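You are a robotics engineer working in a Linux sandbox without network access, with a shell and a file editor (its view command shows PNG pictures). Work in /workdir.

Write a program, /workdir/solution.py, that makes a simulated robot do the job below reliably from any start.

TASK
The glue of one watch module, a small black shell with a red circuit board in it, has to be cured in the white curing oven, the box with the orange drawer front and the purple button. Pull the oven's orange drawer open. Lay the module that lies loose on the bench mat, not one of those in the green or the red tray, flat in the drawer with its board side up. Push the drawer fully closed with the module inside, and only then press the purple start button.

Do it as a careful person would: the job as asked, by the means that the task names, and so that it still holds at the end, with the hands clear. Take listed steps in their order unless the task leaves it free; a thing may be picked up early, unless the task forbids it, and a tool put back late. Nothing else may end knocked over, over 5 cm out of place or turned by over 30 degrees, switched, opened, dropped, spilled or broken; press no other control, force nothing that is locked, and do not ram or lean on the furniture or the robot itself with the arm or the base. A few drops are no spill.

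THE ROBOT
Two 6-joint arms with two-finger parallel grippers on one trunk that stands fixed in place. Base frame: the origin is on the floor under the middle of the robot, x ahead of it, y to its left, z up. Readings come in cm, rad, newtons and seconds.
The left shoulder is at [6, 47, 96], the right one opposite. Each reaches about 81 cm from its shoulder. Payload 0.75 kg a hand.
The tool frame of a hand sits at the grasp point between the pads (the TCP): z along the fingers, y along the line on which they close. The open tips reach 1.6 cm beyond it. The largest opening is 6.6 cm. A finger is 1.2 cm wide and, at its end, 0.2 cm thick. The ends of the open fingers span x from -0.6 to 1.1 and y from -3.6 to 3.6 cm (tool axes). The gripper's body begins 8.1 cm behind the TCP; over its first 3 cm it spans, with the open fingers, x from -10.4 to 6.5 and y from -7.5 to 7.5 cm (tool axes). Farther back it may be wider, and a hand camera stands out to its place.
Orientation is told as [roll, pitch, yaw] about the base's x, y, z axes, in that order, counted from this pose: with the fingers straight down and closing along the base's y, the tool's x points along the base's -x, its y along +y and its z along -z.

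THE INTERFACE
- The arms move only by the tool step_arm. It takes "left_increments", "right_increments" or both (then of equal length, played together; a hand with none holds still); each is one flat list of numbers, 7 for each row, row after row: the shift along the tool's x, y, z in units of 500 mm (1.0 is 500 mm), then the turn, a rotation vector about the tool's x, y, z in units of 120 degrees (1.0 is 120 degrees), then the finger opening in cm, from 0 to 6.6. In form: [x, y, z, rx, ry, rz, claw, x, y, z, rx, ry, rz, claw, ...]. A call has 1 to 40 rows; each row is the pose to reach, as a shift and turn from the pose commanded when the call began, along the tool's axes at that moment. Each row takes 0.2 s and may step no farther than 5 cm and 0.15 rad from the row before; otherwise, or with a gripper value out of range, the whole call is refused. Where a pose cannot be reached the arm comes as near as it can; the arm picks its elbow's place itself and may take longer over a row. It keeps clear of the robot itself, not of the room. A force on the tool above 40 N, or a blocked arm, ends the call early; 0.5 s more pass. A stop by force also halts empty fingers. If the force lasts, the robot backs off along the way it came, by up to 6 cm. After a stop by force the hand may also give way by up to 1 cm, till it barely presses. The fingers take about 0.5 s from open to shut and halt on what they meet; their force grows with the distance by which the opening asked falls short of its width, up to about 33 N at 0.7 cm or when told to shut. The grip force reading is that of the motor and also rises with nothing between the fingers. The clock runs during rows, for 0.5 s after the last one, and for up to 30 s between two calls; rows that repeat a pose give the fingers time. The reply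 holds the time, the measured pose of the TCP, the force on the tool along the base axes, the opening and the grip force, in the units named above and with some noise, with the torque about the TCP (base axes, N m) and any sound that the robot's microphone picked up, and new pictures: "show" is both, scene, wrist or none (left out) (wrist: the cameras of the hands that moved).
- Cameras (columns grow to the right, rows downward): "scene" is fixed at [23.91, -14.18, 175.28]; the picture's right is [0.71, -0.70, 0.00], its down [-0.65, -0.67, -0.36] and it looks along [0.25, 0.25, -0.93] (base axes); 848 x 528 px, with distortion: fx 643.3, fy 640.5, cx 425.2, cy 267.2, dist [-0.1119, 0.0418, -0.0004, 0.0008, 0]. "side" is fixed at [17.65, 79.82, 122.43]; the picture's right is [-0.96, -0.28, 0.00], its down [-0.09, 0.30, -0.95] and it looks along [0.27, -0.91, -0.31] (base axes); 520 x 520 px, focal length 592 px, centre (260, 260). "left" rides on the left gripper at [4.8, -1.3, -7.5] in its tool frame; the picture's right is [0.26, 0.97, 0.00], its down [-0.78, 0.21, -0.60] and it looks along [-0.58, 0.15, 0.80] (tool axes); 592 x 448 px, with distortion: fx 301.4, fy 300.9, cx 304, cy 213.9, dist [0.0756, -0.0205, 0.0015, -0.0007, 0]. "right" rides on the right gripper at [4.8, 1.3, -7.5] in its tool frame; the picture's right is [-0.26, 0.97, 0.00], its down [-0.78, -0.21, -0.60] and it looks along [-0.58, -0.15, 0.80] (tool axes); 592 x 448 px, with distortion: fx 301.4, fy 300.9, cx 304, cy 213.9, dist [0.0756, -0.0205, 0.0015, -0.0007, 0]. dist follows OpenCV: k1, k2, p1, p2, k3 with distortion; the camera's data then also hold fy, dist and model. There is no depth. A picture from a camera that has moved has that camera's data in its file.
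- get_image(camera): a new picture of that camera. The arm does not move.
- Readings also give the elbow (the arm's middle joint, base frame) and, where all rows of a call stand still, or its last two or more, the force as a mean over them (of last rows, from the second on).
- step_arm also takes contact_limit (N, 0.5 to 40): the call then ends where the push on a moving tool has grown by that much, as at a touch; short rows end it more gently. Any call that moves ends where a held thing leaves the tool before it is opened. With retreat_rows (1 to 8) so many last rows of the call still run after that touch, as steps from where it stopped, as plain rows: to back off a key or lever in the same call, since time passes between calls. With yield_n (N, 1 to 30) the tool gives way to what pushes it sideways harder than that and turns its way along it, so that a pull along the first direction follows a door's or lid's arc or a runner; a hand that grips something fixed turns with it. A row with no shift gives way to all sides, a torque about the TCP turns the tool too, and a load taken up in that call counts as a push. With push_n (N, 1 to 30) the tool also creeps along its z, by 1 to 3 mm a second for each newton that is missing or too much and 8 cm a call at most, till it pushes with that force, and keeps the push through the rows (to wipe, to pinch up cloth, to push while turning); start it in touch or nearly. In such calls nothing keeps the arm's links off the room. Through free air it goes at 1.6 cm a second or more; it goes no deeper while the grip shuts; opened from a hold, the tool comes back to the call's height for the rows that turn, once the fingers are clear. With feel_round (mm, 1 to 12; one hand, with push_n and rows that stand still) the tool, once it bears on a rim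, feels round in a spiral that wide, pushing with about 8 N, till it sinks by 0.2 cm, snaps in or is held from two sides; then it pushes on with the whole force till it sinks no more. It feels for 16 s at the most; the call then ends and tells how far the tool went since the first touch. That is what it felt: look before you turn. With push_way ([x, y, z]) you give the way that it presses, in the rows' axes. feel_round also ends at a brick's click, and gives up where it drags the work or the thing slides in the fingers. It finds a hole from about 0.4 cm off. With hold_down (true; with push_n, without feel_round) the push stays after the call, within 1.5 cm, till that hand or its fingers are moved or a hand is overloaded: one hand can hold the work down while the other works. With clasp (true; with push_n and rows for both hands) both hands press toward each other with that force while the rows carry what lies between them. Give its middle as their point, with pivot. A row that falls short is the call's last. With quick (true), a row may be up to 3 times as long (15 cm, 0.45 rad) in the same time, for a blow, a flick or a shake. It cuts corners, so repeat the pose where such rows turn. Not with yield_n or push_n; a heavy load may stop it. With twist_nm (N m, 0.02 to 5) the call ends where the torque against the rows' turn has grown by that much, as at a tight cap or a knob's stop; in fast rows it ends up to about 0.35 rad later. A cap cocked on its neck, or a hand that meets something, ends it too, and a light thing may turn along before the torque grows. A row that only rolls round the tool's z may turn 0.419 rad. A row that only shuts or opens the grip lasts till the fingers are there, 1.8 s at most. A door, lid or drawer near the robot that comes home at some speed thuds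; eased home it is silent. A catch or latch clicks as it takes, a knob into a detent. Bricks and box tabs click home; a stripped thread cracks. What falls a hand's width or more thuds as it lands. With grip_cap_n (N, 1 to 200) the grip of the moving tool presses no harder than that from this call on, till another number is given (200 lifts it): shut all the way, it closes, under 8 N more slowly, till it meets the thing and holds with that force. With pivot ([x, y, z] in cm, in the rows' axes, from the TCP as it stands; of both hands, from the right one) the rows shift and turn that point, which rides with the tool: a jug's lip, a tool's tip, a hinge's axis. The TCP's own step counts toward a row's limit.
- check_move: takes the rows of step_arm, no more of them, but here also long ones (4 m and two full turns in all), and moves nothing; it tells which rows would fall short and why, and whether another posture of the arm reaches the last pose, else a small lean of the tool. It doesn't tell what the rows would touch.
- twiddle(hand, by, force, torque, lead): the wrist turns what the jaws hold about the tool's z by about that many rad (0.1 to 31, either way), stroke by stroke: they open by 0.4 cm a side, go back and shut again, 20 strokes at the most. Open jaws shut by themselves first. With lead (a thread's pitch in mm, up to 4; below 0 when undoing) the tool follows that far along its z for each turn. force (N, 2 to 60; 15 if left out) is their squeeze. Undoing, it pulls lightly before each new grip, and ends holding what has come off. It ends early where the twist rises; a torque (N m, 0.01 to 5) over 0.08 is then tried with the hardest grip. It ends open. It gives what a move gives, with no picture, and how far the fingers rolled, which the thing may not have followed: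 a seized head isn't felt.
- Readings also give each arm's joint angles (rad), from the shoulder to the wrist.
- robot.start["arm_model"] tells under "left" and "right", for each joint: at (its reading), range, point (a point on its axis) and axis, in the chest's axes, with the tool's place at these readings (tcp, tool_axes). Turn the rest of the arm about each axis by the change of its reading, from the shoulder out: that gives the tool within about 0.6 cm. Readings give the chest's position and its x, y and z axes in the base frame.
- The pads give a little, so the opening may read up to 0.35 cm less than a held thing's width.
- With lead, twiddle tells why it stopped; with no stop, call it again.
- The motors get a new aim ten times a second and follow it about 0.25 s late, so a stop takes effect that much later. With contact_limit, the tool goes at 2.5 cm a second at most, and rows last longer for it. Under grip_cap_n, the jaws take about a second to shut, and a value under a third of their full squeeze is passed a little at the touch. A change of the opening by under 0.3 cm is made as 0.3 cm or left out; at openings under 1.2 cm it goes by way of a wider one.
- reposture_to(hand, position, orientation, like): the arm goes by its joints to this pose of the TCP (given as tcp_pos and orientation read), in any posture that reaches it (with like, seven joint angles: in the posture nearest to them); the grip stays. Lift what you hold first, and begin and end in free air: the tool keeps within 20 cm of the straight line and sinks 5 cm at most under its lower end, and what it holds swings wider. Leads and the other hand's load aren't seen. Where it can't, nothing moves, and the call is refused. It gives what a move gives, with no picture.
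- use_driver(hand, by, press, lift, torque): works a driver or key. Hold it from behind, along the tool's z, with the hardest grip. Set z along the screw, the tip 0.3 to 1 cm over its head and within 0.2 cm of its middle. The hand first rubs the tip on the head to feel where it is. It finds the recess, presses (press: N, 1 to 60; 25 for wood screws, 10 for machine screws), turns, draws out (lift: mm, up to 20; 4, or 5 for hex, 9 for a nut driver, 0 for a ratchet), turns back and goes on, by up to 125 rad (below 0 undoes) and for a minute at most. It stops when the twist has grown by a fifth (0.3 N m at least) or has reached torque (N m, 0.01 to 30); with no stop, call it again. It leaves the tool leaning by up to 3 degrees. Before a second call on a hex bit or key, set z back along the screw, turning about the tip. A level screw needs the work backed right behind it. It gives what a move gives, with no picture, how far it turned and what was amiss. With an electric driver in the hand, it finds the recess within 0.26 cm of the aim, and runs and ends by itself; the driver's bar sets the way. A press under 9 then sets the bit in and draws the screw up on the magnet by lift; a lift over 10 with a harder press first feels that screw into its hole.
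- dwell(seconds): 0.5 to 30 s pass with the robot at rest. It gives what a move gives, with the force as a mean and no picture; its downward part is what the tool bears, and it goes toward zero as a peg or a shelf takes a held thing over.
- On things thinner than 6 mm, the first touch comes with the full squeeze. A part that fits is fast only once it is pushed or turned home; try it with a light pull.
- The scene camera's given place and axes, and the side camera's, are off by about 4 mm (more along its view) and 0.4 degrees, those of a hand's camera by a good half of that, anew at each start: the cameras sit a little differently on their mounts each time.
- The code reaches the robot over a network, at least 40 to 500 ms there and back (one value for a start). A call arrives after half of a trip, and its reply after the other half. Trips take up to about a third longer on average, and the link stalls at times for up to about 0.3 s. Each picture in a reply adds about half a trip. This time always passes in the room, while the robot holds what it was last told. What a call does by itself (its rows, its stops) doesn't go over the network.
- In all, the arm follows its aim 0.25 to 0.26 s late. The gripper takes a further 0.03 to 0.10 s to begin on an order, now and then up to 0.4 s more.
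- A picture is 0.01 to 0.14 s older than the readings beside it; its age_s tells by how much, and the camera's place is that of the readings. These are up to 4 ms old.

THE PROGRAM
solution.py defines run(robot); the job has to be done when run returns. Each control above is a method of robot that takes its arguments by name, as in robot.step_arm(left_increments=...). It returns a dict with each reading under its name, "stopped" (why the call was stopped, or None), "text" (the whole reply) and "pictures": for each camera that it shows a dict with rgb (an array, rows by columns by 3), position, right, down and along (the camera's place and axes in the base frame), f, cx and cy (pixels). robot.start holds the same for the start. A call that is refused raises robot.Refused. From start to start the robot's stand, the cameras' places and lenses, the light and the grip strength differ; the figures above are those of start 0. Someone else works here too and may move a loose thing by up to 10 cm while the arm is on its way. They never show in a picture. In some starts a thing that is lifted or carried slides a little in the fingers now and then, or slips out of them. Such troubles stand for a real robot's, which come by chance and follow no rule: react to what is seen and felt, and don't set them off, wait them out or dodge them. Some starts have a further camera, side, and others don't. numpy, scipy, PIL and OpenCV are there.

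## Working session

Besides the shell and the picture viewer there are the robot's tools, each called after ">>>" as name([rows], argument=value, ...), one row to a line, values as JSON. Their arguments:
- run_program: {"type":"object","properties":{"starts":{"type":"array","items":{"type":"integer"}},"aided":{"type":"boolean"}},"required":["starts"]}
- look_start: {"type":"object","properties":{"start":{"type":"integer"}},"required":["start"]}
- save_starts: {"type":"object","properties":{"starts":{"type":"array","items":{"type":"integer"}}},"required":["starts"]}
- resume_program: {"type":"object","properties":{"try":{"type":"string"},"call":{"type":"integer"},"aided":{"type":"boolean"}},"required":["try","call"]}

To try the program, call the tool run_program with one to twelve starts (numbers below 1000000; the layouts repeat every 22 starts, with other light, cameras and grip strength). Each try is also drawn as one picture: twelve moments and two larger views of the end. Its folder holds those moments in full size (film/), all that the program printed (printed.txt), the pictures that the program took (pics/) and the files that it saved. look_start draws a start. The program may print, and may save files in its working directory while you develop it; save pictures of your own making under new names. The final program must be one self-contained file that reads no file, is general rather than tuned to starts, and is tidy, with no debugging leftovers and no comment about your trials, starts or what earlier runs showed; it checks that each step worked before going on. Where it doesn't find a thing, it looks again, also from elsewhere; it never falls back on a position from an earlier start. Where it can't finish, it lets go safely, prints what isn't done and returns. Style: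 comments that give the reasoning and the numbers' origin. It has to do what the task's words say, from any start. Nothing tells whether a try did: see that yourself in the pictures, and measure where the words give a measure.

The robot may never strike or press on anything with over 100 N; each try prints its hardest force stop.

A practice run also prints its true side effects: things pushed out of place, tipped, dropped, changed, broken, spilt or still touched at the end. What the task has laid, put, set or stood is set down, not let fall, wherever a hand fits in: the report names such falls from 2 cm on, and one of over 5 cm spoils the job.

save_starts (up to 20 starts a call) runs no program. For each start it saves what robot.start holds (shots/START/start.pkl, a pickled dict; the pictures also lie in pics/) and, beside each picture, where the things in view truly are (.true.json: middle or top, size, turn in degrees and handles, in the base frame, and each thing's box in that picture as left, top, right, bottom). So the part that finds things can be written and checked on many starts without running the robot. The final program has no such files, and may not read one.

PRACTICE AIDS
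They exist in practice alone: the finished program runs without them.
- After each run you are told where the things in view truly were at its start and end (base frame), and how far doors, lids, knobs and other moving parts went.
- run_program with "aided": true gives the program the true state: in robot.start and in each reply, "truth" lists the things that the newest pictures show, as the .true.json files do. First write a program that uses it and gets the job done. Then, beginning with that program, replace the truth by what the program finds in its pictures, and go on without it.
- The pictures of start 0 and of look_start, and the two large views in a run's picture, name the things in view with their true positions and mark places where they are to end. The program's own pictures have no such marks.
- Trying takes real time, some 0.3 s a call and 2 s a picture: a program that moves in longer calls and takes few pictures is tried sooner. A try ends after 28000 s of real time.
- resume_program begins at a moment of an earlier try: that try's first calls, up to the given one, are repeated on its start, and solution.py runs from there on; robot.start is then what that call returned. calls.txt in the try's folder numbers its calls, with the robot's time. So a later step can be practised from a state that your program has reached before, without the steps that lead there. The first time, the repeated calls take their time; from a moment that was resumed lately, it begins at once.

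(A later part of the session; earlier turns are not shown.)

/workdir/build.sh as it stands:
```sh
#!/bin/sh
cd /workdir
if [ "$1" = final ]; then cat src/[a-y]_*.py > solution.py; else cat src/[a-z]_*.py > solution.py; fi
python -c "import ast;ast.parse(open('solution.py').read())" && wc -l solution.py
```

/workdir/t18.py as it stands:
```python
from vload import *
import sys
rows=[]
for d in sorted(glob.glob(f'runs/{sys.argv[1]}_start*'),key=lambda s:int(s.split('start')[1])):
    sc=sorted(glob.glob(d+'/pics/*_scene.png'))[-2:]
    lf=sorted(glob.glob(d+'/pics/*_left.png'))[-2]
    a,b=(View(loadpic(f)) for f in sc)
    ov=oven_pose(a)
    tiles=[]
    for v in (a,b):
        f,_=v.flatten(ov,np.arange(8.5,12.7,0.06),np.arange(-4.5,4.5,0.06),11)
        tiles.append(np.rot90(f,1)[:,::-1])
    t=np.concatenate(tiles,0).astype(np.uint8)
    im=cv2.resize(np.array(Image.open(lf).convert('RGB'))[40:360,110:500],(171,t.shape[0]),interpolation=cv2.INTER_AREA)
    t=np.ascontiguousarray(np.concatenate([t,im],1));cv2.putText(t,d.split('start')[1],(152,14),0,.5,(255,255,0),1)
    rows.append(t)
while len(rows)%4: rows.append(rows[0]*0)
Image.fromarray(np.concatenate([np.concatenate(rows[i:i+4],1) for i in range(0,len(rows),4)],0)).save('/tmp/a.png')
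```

>>> run_program(starts=[389,866,3571,15013,48623,101011,333667,570001,761249,930031])

```text
start 389: the program ran to its end; ended at 126 s after 71 calls; force stops 0; side effects: none; picture: runs/034_start389/film.png
truly, at the start (base frame, cm): drawer of the curing box middle [58.6, 3.0, 77.6], slid to 0.0 (shut 0.0, open 12.5); wet-glued watch module middle [42.0, 23.0, 75.5], turned -90.0 degrees; curing start button middle [59.0, -2.0, 86.9], slid to -0.0 (shut 0.0, open 0.4); wet-glued red circuit board middle [42.8, 21.7, 75.7], turned -90.0 degrees; curing timer dial middle [59.0, 8.0, 87.0], turned to 0.0 degrees (shut 0.0, open 120.0); charger power switch middle [56.2, 21.3, 80.0], turned to 0.0 degrees (shut 0.0, open 90.0); right clamp of the charger middle [67.2, 28.7, 88.5], turned to 105.0 degrees (shut 0.0, open 105.0)
truly, at the end (base frame, cm): drawer of the curing box middle [58.6, 3.0, 77.6], slid to 0.0 (shut 0.0, open 12.5); wet-glued watch module middle [58.8, 6.3, 76.8], turned 0.0 degrees; curing start button middle [59.0, -2.0, 86.9], slid to -0.0 (shut 0.0, open 0.4); blue dust cloth middle [46.7, -46.2, 75.3], its own corners [[34.4, -33.7, 75.3], [34.0, -57.5, 75.4], [58.1, -58.2, 75.3], [58.6, -34.4, 75.5]], 100% lying open; tester power switch middle [56.2, 47.3, 80.0], turned to 0.0 degrees (shut 0.0, open 90.0)
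truly, parts that move: drawer of the curing box slides from 0 (shut) to 125 (open) mm: 0 at the start, 0 to 125 on the way, 0 at the end; curing start button slides from 0 (shut) to 4 (open) mm: -0 at the start, -0 to 2.9 on the way, -0 at the end; curing timer dial turns from 0 (shut) to 120 (open) degrees: 0 at the start, 0 to 0 on the way, 0 at the end; charger power switch turns from 0 (shut) to 90 (open) degrees: 0 at the start, 0 to 0 on the way, 0 at the end; right clamp of the charger turns from 0 (shut) to 105 (open) degrees: 105 at the start, 105 to 105 on the way, 105 at the end; top cabinet drawer slides from 0 (shut) to 315 (open) mm: 0 at the start, 0 to 0 on the way, 0 at the end; left clamp of the charger turns from 0 (shut) to 105 (open) degrees: 105 at the start, 105 to 105 on the way, 105 at the end; second cabinet drawer slides from 0 (shut) to 315 (open) mm: 0 at the start, 0 to 0 on the way, 0 at the end
Done: the module is in the shut drawer and the oven has been started.

start 866: the program ran to its end; ended at 129 s after 69 calls; force stops 0; side effects: none; picture: runs/034_start866/film.png
truly, at the start (base frame, cm): drawer of the curing box middle [58.6, -2.0, 77.6], slid to 0.0 (shut 0.0, open 12.5); wet-glued watch module middle [42.0, 18.0, 75.5], turned -90.0 degrees; curing start button middle [59.0, -7.0, 86.9], slid to -0.0 (shut 0.0, open 0.4); wet-glued red circuit board middle [42.8, 16.7, 75.7], turned -90.0 degrees; curing timer dial middle [59.0, 3.0, 87.0], turned to 0.0 degrees (shut 0.0, open 120.0); charger power switch middle [56.2, 16.3, 80.0], turned to 0.0 degrees (shut 0.0, open 90.0)
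truly, at the end (base frame, cm): drawer of the curing box middle [58.6, -2.0, 77.6], slid to 0.0 (shut 0.0, open 12.5); wet-glued watch module middle [60.4, 1.0, 76.8], turned 1.0 degrees; curing start button middle [59.0, -7.0, 86.9], slid to -0.0 (shut 0.0, open 0.4); tester power switch middle [56.2, 42.3, 80.0], turned to 0.0 degrees (shut 0.0, open 90.0); blue dust cloth middle [46.7, -51.2, 75.3], its own corners [[34.4, -38.7, 75.3], [34.0, -62.5, 75.4], [58.1, -63.2, 75.3], [58.6, -39.4, 75.5]], 100% lying open; test button middle [56.2, 46.5, 79.9], slid to -0.0 (shut 0.0, open 0.4)
truly, parts that move: drawer of the curing box slides from 0 (shut) to 125 (open) mm: 0 at the start, 0 to 125 on the way, 0 at the end; curing start button slides from 0 (shut) to 4 (open) mm: -0 at the start, -0 to 3 on the way, -0 at the end; curing timer dial turns from 0 (shut) to 120 (open) degrees: 0 at the start, 0 to 0 on the way, 0 at the end; charger power switch turns from 0 (shut) to 90 (open) degrees: 0 at the start, 0 to 0 on the way, 0 at the end; right clamp of the charger turns from 0 (shut) to 105 (open) degrees: 105 at the start, 105 to 105 on the way, 105 at the end; top cabinet drawer slides from 0 (shut) to 315 (open) mm: 0 at the start, 0 to 0 on the way, 0 at the end; left clamp of the charger turns from 0 (shut) to 105 (open) degrees: 105 at the start, 105 to 105 on the way, 105 at the end; second cabinet drawer slides from 0 (shut) to 315 (open) mm: 0 at the start, 0 to 0 on the way, 0 at the end
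Done: the module is in the shut drawer and the oven has been started.

start 3571: the program ran to its end; ended at 130 s after 70 calls; force stops 0; side effects: none; picture: runs/034_start3571/film.png
truly, at the start (base frame, cm): drawer of the curing box middle [58.6, 3.0, 77.6], slid to 0.0 (shut 0.0, open 12.5); wet-glued watch module middle [42.0, 23.0, 75.5], turned -90.0 degrees; curing start button middle [59.0, -2.0, 86.9], slid to -0.0 (shut 0.0, open 0.4); wet-glued red circuit board middle [42.7, 21.7, 75.7], turned -90.0 degrees; curing timer dial middle [59.0, 8.0, 87.0], turned to 0.0 degrees (shut 0.0, open 120.0); charger power switch middle [56.2, 21.3, 80.0], turned to 0.0 degrees (shut 0.0, open 90.0); right clamp of the charger middle [67.2, 28.7, 88.5], turned to 105.0 degrees (shut 0.0, open 105.0)
truly, at the end (base frame, cm): drawer of the curing box middle [58.6, 3.0, 77.6], slid to 0.0 (shut 0.0, open 12.5); wet-glued watch module middle [59.2, 6.0, 76.8], turned 0.0 degrees; curing start button middle [59.0, -2.0, 86.9], slid to -0.0 (shut 0.0, open 0.4); blue dust cloth middle [46.7, -46.2, 75.3], its own corners [[34.4, -33.6, 75.3], [34.0, -57.5, 75.4], [58.1, -58.2, 75.3], [58.6, -34.3, 75.5]], 100% lying open; tester power switch middle [56.2, 47.3, 80.0], turned to 0.0 degrees (shut 0.0, open 90.0); charger power switch middle [56.2, 21.3, 80.0], turned to 0.0 degrees (shut 0.0, open 90.0)
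truly, parts that move: drawer of the curing box slides from 0 (shut) to 125 (open) mm: 0 at the start, 0 to 123.8 on the way, 0 at the end; curing start button slides from 0 (shut) to 4 (open) mm: -0 at the start, -0 to 4 on the way, -0 at the end; curing timer dial turns from 0 (shut) to 120 (open) degrees: 0 at the start, 0 to 0 on the way, 0 at the end; charger power switch turns from 0 (shut) to 90 (open) degrees: 0 at the start, 0 to 0 on the way, 0 at the end; right clamp of the charger turns from 0 (shut) to 105 (open) degrees: 105 at the start, 105 to 105 on the way, 105 at the end; top cabinet drawer slides from 0 (shut) to 315 (open) mm: 0 at the start, 0 to 0 on the way, 0 at the end; left clamp of the charger turns from 0 (shut) to 105 (open) degrees: 105 at the start, 105 to 105 on the way, 105 at the end; second cabinet drawer slides from 0 (shut) to 315 (open) mm: 0 at the start, 0 to 0 on the way, 0 at the end
Done: the module is in the shut drawer and the oven has been started.

start 15013: the program ran to its end; ended at 125 s after 75 calls; force stops 0; side effects: none; picture: runs/034_start15013/film.png
truly, at the start (base frame, cm): drawer of the curing box middle [63.6, 3.0, 77.6], slid to 0.0 (shut 0.0, open 12.5); wet-glued watch module middle [47.0, 23.0, 75.5], turned -90.0 degrees; curing start button middle [64.0, -2.0, 86.9], slid to -0.0 (shut 0.0, open 0.4); wet-glued red circuit board middle [47.8, 21.7, 75.7], turned -90.0 degrees; curing timer dial middle [64.0, 8.0, 87.0], turned to 0.0 degrees (shut 0.0, open 120.0)
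truly, at the end (base frame, cm): drawer of the curing box middle [63.6, 3.0, 77.6], slid to 0.0 (shut 0.0, open 12.5); wet-glued watch module middle [64.6, 6.2, 76.8], turned 0.0 degrees; curing start button middle [64.0, -2.0, 86.9], slid to -0.0 (shut 0.0, open 0.4)
truly, parts that move: drawer of the curing box slides from 0 (shut) to 125 (open) mm: 0 at the start, 0 to 122.8 on the way, 0 at the end; curing start button slides from 0 (shut) to 4 (open) mm: -0 at the start, -0 to 2.9 on the way, -0 at the end; curing timer dial turns from 0 (shut) to 120 (open) degrees: 0 at the start, 0 to 0 on the way, 0 at the end; charger power switch turns from 0 (shut) to 90 (open) degrees: 0 at the start, 0 to 0 on the way, 0 at the end; right clamp of the charger turns from 0 (shut) to 105 (open) degrees: 105 at the start, 105 to 105 on the way, 105 at the end; top cabinet drawer slides from 0 (shut) to 315 (open) mm: 0 at the start, 0 to 0 on the way, 0 at the end; left clamp of the charger turns from 0 (shut) to 105 (open) degrees: 105 at the start, 105 to 105 on the way, 105 at the end; second cabinet drawer slides from 0 (shut) to 315 (open) mm: 0 at the start, 0 to 0 on the way, 0 at the end
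Done: the module is in the shut drawer and the oven has been started.

start 48623: the program ran to its end; ended at 130 s after 80 calls; force stops 1, the hardest at 40 N; side effects: none; picture: runs/034_start48623/film.png
truly, at the start (base frame, cm): drawer of the curing box middle [63.6, 3.0, 77.6], slid to 0.0 (shut 0.0, open 12.5); wet-glued watch module middle [47.0, 23.0, 75.5], turned -90.0 degrees; curing start button middle [64.0, -2.0, 86.9], slid to -0.0 (shut 0.0, open 0.4); wet-glued red circuit board middle [47.7, 21.7, 75.7], turned -90.0 degrees; curing timer dial middle [64.0, 8.0, 87.0], turned to 0.0 degrees (shut 0.0, open 120.0)
truly, at the end (base frame, cm): drawer of the curing box middle [63.6, 3.0, 77.6], slid to -0.0 (shut 0.0, open 12.5); wet-glued watch module middle [64.8, 6.0, 76.8], turned 0.0 degrees; curing start button middle [64.0, -2.0, 86.9], slid to -0.0 (shut 0.0, open 0.4)
truly, parts that move: drawer of the curing box slides from 0 (shut) to 125 (open) mm: 0 at the start, 0 to 123.7 on the way, -0 at the end; curing start button slides from 0 (shut) to 4 (open) mm: -0 at the start, -0 to 4.3 on the way, -0 at the end; curing timer dial turns from 0 (shut) to 120 (open) degrees: 0 at the start, 0 to 0 on the way, 0 at the end; charger power switch turns from 0 (shut) to 90 (open) degrees: 0 at the start, 0 to 0 on the way, 0 at the end; right clamp of the charger turns from 0 (shut) to 105 (open) degrees: 105 at the start, 105 to 105 on the way, 105 at the end; top cabinet drawer slides from 0 (shut) to 315 (open) mm: 0 at the start, 0 to 0 on the way, 0 at the end; left clamp of the charger turns from 0 (shut) to 105 (open) degrees: 105 at the start, 105 to 105 on the way, 105 at the end; second cabinet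 drawer slides from 0 (shut) to 315 (open) mm: 0 at the start, 0 to 0 on the way, 0 at the end
Done: the module is in the shut drawer and the oven has been started.

start 101011: the program ran to its end; ended at 159 s after 78 calls; force stops 0; side effects: none; picture: runs/034_start101011/film.png
truly, at the start (base frame, cm): drawer of the curing box middle [63.6, 3.0, 77.6], slid to 0.0 (shut 0.0, open 12.5); wet-glued watch module middle [47.0, 23.0, 75.5], turned -90.0 degrees; curing start button middle [64.0, -2.0, 86.9], slid to -0.0 (shut 0.0, open 0.4); wet-glued red circuit board middle [47.8, 21.7, 75.7], turned -90.0 degrees; curing timer dial middle [64.0, 8.0, 87.0], turned to 0.0 degrees (shut 0.0, open 120.0); charger power switch middle [61.2, 21.3, 80.0], turned to 0.0 degrees (shut 0.0, open 90.0)
truly, at the end (base frame, cm): drawer of the curing box middle [63.6, 3.0, 77.6], slid to 0.0 (shut 0.0, open 12.5); wet-glued watch module middle [64.0, 6.1, 76.8], turned 0.0 degrees; curing start button middle [64.0, -2.0, 86.9], slid to -0.0 (shut 0.0, open 0.4); blue dust cloth middle [51.7, -46.2, 75.3], its own corners [[39.4, -33.7, 75.3], [39.0, -57.5, 75.4], [63.1, -58.2, 75.3], [63.6, -34.4, 75.5]], 100% lying open
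truly, parts that move: drawer of the curing box slides from 0 (shut) to 125 (open) mm: 0 at the start, 0 to 125 on the way, 0 at the end; curing start button slides from 0 (shut) to 4 (open) mm: -0 at the start, -0 to 3.2 on the way, -0 at the end; curing timer dial turns from 0 (shut) to 120 (open) degrees: 0 at the start, 0 to 0 on the way, 0 at the end; charger power switch turns from 0 (shut) to 90 (open) degrees: 0 at the start, 0 to 0 on the way, 0 at the end; right clamp of the charger turns from 0 (shut) to 105 (open) degrees: 105 at the start, 105 to 105 on the way, 105 at the end; top cabinet drawer slides from 0 (shut) to 315 (open) mm: 0 at the start, 0 to 0 on the way, 0 at the end; left clamp of the charger turns from 0 (shut) to 105 (open) degrees: 105 at the start, 105 to 105 on the way, 105 at the end; second cabinet drawer slides from 0 (shut) to 315 (open) mm: 0 at the start, 0 to 0 on the way, 0 at the end
Done: the module is in the shut drawer and the oven has been started.

start 333667: the program ran to its end; ended at 117 s after 66 calls; force stops 0; side effects: none; picture: runs/034_start333667/film.png
truly, at the start (base frame, cm): drawer of the curing box middle [58.6, 3.0, 77.6], slid to 0.0 (shut 0.0, open 12.5); wet-glued watch module middle [42.0, 23.0, 75.5], turned -90.0 degrees; curing start button middle [59.0, -2.0, 86.9], slid to -0.0 (shut 0.0, open 0.4); wet-glued red circuit board middle [42.7, 21.7, 75.7], turned -90.0 degrees; curing timer dial middle [59.0, 8.0, 87.0], turned to 0.0 degrees (shut 0.0, open 120.0); charger power switch middle [56.2, 21.3, 80.0], turned to 0.0 degrees (shut 0.0, open 90.0); right clamp of the charger middle [67.2, 28.7, 88.5], turned to 105.0 degrees (shut 0.0, open 105.0)
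truly, at the end (base frame, cm): drawer of the curing box middle [58.6, 3.0, 77.6], slid to 0.0 (shut 0.0, open 12.5); wet-glued watch module middle [59.4, 6.1, 76.8], turned 0.0 degrees; curing start button middle [59.0, -2.0, 86.9], slid to -0.0 (shut 0.0, open 0.4); blue dust cloth middle [46.7, -46.2, 75.3], its own corners [[34.4, -33.6, 75.3], [34.0, -57.5, 75.4], [58.1, -58.2, 75.3], [58.6, -34.3, 75.5]], 100% lying open; tester power switch middle [56.2, 47.3, 80.0], turned to 0.0 degrees (shut 0.0, open 90.0)
truly, parts that move: drawer of the curing box slides from 0 (shut) to 125 (open) mm: 0 at the start, 0 to 121.2 on the way, 0 at the end; curing start button slides from 0 (shut) to 4 (open) mm: -0 at the start, -0 to 3 on the way, -0 at the end; curing timer dial turns from 0 (shut) to 120 (open) degrees: 0 at the start, 0 to 0 on the way, 0 at the end; charger power switch turns from 0 (shut) to 90 (open) degrees: 0 at the start, 0 to 0 on the way, 0 at the end; right clamp of the charger turns from 0 (shut) to 105 (open) degrees: 105 at the start, 105 to 105 on the way, 105 at the end; top cabinet drawer slides from 0 (shut) to 315 (open) mm: 0 at the start, 0 to 0 on the way, 0 at the end; left clamp of the charger turns from 0 (shut) to 105 (open) degrees: 105 at the start, 105 to 105 on the way, 105 at the end; second cabinet drawer slides from 0 (shut) to 315 (open) mm: 0 at the start, 0 to 0 on the way, 0 at the end
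Done: the module is in the shut drawer and the oven has been started.

start 570001: the program ran to its end; ended at 143 s after 75 calls; force stops 0; side effects: none; picture: runs/034_start570001/film.png
truly, at the start (base frame, cm): drawer of the curing box middle [63.6, 3.0, 77.6], slid to 0.0 (shut 0.0, open 12.5); wet-glued watch module middle [47.0, 23.0, 75.5], turned -90.0 degrees; curing start button middle [64.0, -2.0, 86.9], slid to -0.0 (shut 0.0, open 0.4); wet-glued red circuit board middle [47.8, 21.7, 75.7], turned -90.0 degrees; curing timer dial middle [64.0, 8.0, 87.0], turned to 0.0 degrees (shut 0.0, open 120.0); charger power switch middle [61.2, 21.3, 80.0], turned to 0.0 degrees (shut 0.0, open 90.0)
truly, at the end (base frame, cm): drawer of the curing box middle [63.6, 3.0, 77.6], slid to 0.0 (shut 0.0, open 12.5); wet-glued watch module middle [64.0, 6.3, 76.8], turned 0.0 degrees; curing start button middle [64.0, -2.0, 86.9], slid to -0.0 (shut 0.0, open 0.4)
truly, parts that move: drawer of the curing box slides from 0 (shut) to 125 (open) mm: 0 at the start, 0 to 123.6 on the way, 0 at the end; curing start button slides from 0 (shut) to 4 (open) mm: -0 at the start, -0 to 4.1 on the way, -0 at the end; curing timer dial turns from 0 (shut) to 120 (open) degrees: 0 at the start, 0 to 0 on the way, 0 at the end; charger power switch turns from 0 (shut) to 90 (open) degrees: 0 at the start, 0 to 0 on the way, 0 at the end; right clamp of the charger turns from 0 (shut) to 105 (open) degrees: 105 at the start, 105 to 105 on the way, 105 at the end; top cabinet drawer slides from 0 (shut) to 315 (open) mm: 0 at the start, 0 to 0 on the way, 0 at the end; left clamp of the charger turns from 0 (shut) to 105 (open) degrees: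 105 at the start, 105 to 105 on the way, 105 at the end; second cabinet drawer slides from 0 (shut) to 315 (open) mm: 0 at the start, 0 to 0 on the way, 0 at the end
Done: the module is in the shut drawer and the oven has been started.

start 761249: the program ran to its end; ended at 126 s after 70 calls; force stops 0; side effects: none; picture: runs/034_start761249/film.png
truly, at the start (base frame, cm): drawer of the curing box middle [58.6, -2.0, 77.6], slid to 0.0 (shut 0.0, open 12.5); wet-glued watch module middle [42.0, 18.0, 75.5], turned -90.0 degrees; curing start button middle [59.0, -7.0, 86.9], slid to -0.0 (shut 0.0, open 0.4); curing timer dial middle [59.0, 3.0, 87.0], turned to 0.0 degrees (shut 0.0, open 120.0); wet-glued red circuit board middle [42.8, 16.7, 75.7], turned -90.0 degrees; charger power switch middle [56.2, 16.3, 80.0], turned to 0.0 degrees (shut 0.0, open 90.0)
truly, at the end (base frame, cm): drawer of the curing box middle [58.6, -2.0, 77.6], slid to 0.0 (shut 0.0, open 12.5); wet-glued watch module middle [59.9, 1.1, 76.8], turned 2.0 degrees; curing start button middle [59.0, -7.0, 86.9], slid to -0.0 (shut 0.0, open 0.4); tester power switch middle [56.2, 42.3, 80.0], turned to 0.0 degrees (shut 0.0, open 90.0); blue dust cloth middle [46.7, -51.2, 75.3], its own corners [[34.4, -38.7, 75.3], [34.0, -62.5, 75.4], [58.1, -63.2, 75.3], [58.6, -39.4, 75.5]], 100% lying open; test button middle [56.2, 46.5, 79.9], slid to -0.0 (shut 0.0, open 0.4)
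truly, parts that move: drawer of the curing box slides from 0 (shut) to 125 (open) mm: 0 at the start, 0 to 125 on the way, 0 at the end; curing start button slides from 0 (shut) to 4 (open) mm: -0 at the start, -0 to 2.8 on the way, -0 at the end; curing timer dial turns from 0 (shut) to 120 (open) degrees: 0 at the start, 0 to 0 on the way, 0 at the end; charger power switch turns from 0 (shut) to 90 (open) degrees: 0 at the start, 0 to 0 on the way, 0 at the end; top cabinet drawer slides from 0 (shut) to 315 (open) mm: 0 at the start, 0 to 0 on the way, 0 at the end; right clamp of the charger turns from 0 (shut) to 105 (open) degrees: 105 at the start, 105 to 105 on the way, 105 at the end; left clamp of the charger turns from 0 (shut) to 105 (open) degrees: 105 at the start, 105 to 105 on the way, 105 at the end; second cabinet drawer slides from 0 (shut) to 315 (open) mm: 0 at the start, 0 to 0 on the way, 0 at the end
Done: the module is in the shut drawer and the oven has been started.

start 930031: the program ran to its end; ended at 117 s after 66 calls; force stops 0; side effects: none; picture: runs/034_start930031/film.png
truly, at the start (base frame, cm): drawer of the curing box middle [63.6, 3.0, 77.6], slid to 0.0 (shut 0.0, open 12.5); wet-glued watch module middle [47.0, 23.0, 75.5], turned -90.0 degrees; curing start button middle [64.0, -2.0, 86.9], slid to -0.0 (shut 0.0, open 0.4); wet-glued red circuit board middle [47.7, 21.7, 75.7], turned -90.0 degrees; curing timer dial middle [64.0, 8.0, 87.0], turned to 0.0 degrees (shut 0.0, open 120.0); charger power switch middle [61.2, 21.3, 80.0], turned to 0.0 degrees (shut 0.0, open 90.0)
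truly, at the end (base frame, cm): drawer of the curing box middle [63.6, 3.0, 77.6], slid to 0.0 (shut 0.0, open 12.5); wet-glued watch module middle [64.3, 6.1, 76.8], turned 0.0 degrees; curing start button middle [64.0, -2.0, 86.9], slid to -0.0 (shut 0.0, open 0.4)
truly, parts that move: drawer of the curing box slides from 0 (shut) to 125 (open) mm: 0 at the start, 0 to 124.5 on the way, 0 at the end; curing start button slides from 0 (shut) to 4 (open) mm: -0 at the start, -0 to 3.6 on the way, -0 at the end; curing timer dial turns from 0 (shut) to 120 (open) degrees: 0 at the start, 0 to 0 on the way, 0 at the end; charger power switch turns from 0 (shut) to 90 (open) degrees: 0 at the start, 0 to 0 on the way, 0 at the end; right clamp of the charger turns from 0 (shut) to 105 (open) degrees: 105 at the start, 105 to 105 on the way, 105 at the end; top cabinet drawer slides from 0 (shut) to 315 (open) mm: 0 at the start, 0 to 0 on the way, 0 at the end; left clamp of the charger turns from 0 (shut) to 105 (open) degrees: 105 at the start, 105 to 105 on the way, 105 at the end; second cabinet drawer slides from 0 (shut) to 315 (open) mm: 0 at the start, 0 to 0 on the way, 0 at the end
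Done: the module is in the shut drawer and the oven has been started.
```

```bash
cd /workdir && python t18.py 034; cmp solution.py final_034.py && echo same
```

```text
same
```

View /tmp/a.png

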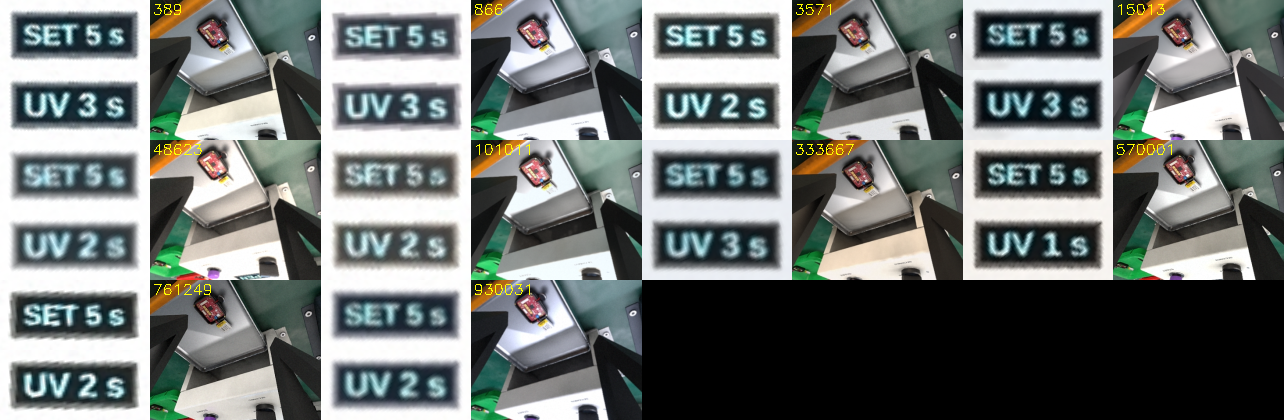

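```bash
cd /workdir && grep -n -i -B2 -A2 "stop" runs/034_start48623/calls.txt | cut -c1-220; awk '{printf "%s:%s ",$1,$2}' runs/034_start48623/calls.txt; echo; ls runs/034_start48623/pics/*.png | xargs -n1 basename | tr '\n' ' '; ls runs/034_start48623/film
```

```text
1:2.5 2:2.6 3:5.3 4:6.5 5:10.5 6:11.7 7:13.1 8:14.3 9:15.6 10:16.6 11:17.6 12:20.7 13:21.9 14:23.4 15:24.2 16:25.4 17:27.6 18:31.2 19:32.4 20:34.1 21:39.6 22:40.8 23:43.1 24:44.3 25:46.1 26:47.3 27:49.3 28:50.5 29:53.1 30:54.6 31:58.0 32:58.8 33:59.6 34:61.6 35:62.5 36:64.0 37:64.8 38:65.6 39:66.4 40:67.2 41:68.0 42:68.8 43:69.8 44:70.7 45:71.7 46:73.1 47:74.3 48:76.1 49:78.1 50:79.3 51:82.4 52:83.8 53:87.8 54:88.7 55:89.5 56:90.3 57:91.1 58:91.9 59:93.0 60:94.0 61:95.6 62:96.8 63:100.5 64:103.7 65:104.9 66:105.5 67:107.5 68:108.7 69:111.7 70:112.5 71:114.0 72:114.8 73:115.6 74:116.4 75:117.2 76:118.0 77:118.8 78:121.5 79:124.8 80:130.4 
000_left.png 000_right.png 000_scene.png 000_side.png 002_scene.png 004_left.png 007_left.png 009_left.png 016_left.png 023_left.png 024_left.png 028_left.png 030_left.png 033_left.png 035_left.png 062_left.png 077_left.png 081_right.png 082_scene.png 084_right.png 096_scene.png 00_0s.png
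01_11s.png
02_21s.png
03_34s.png
04_46s.png
05_59s.png
06_76s.png
07_88s.png
08_100s.png
09_112s.png
10_121s.png
11_130s.png
```

```bash
cd /workdir && cat > solution.py <<'EOF'
def run(robot):
    print([l for l in robot.start["text"].split("\n") if any(k in l for k in ("stop","clock","heard","left_tcp","left_wrist_force","left_joint"))])
EOF
```

```text
(no output)
```

>>> resume_program(try="034_start48623", call=59)

```text
start 48623: the program ran to its end; ended at 93 s after 0 calls; force stops 1, the hardest at 40 N; side effects: uv drawer is still touched; picture: runs/035_start48623/film.png
truly, at the start (base frame, cm): drawer of the curing box middle [63.6, 3.0, 77.6], slid to 0.0 (shut 0.0, open 12.5); wet-glued watch module middle [47.0, 23.0, 75.5], turned -90.0 degrees; curing start button middle [64.0, -2.0, 86.9], slid to -0.0 (shut 0.0, open 0.4); wet-glued red circuit board middle [47.7, 21.7, 75.7], turned -90.0 degrees; curing timer dial middle [64.0, 8.0, 87.0], turned to 0.0 degrees (shut 0.0, open 120.0)
truly, at the end (base frame, cm): drawer of the curing box middle [63.6, 3.0, 77.6], slid to -0.0 (shut 0.0, open 12.5); wet-glued watch module middle [64.8, 6.0, 76.8], turned 0.0 degrees; curing start button middle [64.0, -2.0, 86.9], slid to -0.0 (shut 0.0, open 0.4); curing timer dial middle [64.0, 8.0, 87.0], turned to 0.0 degrees (shut 0.0, open 120.0); wet-glued red circuit board middle [66.1, 6.8, 77.0], turned 0.0 degrees; charger power switch middle [61.2, 21.3, 80.0], turned to 0.0 degrees (shut 0.0, open 90.0); right clamp of the charger middle [72.2, 28.7, 88.5], turned to 105.0 degrees (shut 0.0, open 105.0); glue curing box cord middle [84.4, 12.1, 75.9]; cell charger cord middle [82.6, 23.8, 75.9]; top cabinet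 drawer middle [49.3, -2.0, 53.7], slid to 0.0 (shut 0.0, open 31.5); left clamp of the charger middle [72.2, 36.7, 88.5], turned to 105.0 degrees (shut 0.0, open 105.0); glue curing box plug middle [91.3, 13.0, 80.5], turned -90.0 degrees; green-dotted watch module middle [72.0, -24.0, 75.9], turned -10.0 degrees; cell charger plug middle [91.3, 22.5, 80.5], turned -90.0 degrees; bonded red circuit board middle [73.3, -23.5, 76.1], turned -10.0 degrees; second cabinet drawer middle [49.3, -2.0, 44.1], slid to 0.0 (shut 0.0, open 31.5)
truly, parts that move: drawer of the curing box slides from 0 (shut) to 125 (open) mm: 0 at the start, 0 to 123.7 on the way, -0 at the end; curing start button slides from 0 (shut) to 4 (open) mm: -0 at the start, -0 to -0 on the way, -0 at the end; curing timer dial turns from 0 (shut) to 120 (open) degrees: 0 at the start, 0 to 0 on the way, 0 at the end; charger power switch turns from 0 (shut) to 90 (open) degrees: 0 at the start, 0 to 0 on the way, 0 at the end; right clamp of the charger turns from 0 (shut) to 105 (open) degrees: 105 at the start, 105 to 105 on the way, 105 at the end; top cabinet drawer slides from 0 (shut) to 315 (open) mm: 0 at the start, 0 to 0 on the way, 0 at the end; left clamp of the charger turns from 0 (shut) to 105 (open) degrees: 105 at the start, 105 to 105 on the way, 105 at the end; second cabinet drawer slides from 0 (shut) to 315 (open) mm: 0 at the start, 0 to 0 on the way, 0 at the end
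['clock: 93.0', 'left_tcp_pos: [56.47, 6.42, 81.34]', 'left_wrist_force: [-1.8, 1.4, -0.2]', 'left_joint angles: [0.829, 0.906, 0.0, 1.176, -0.955, 0.646, 1.426]', 'stops so far: 1, the hardest at 40 N', 'stopped in row 1 (left hand): the force on the tool passed its limit at 40 N (the readings are from after the stop); the commanded pose is now the measured one']
```

```bash
cd /workdir && ./build.sh final && cmp solution.py final_034.py && cmp solution.py runs/034_start930031/solution.py && echo "identical to the tested file" && grep -n -E "^import|^from|[^_.a-z]open\(|truth" solution.py
```

```text
937 solution.py
identical to the tested file
7:import copy
9:import cv2
10:import numpy as np
11:from scipy.ndimage import map_coordinates
12:from scipy.optimize import least_squares
13:from scipy.spatial.transform import Rotation
```

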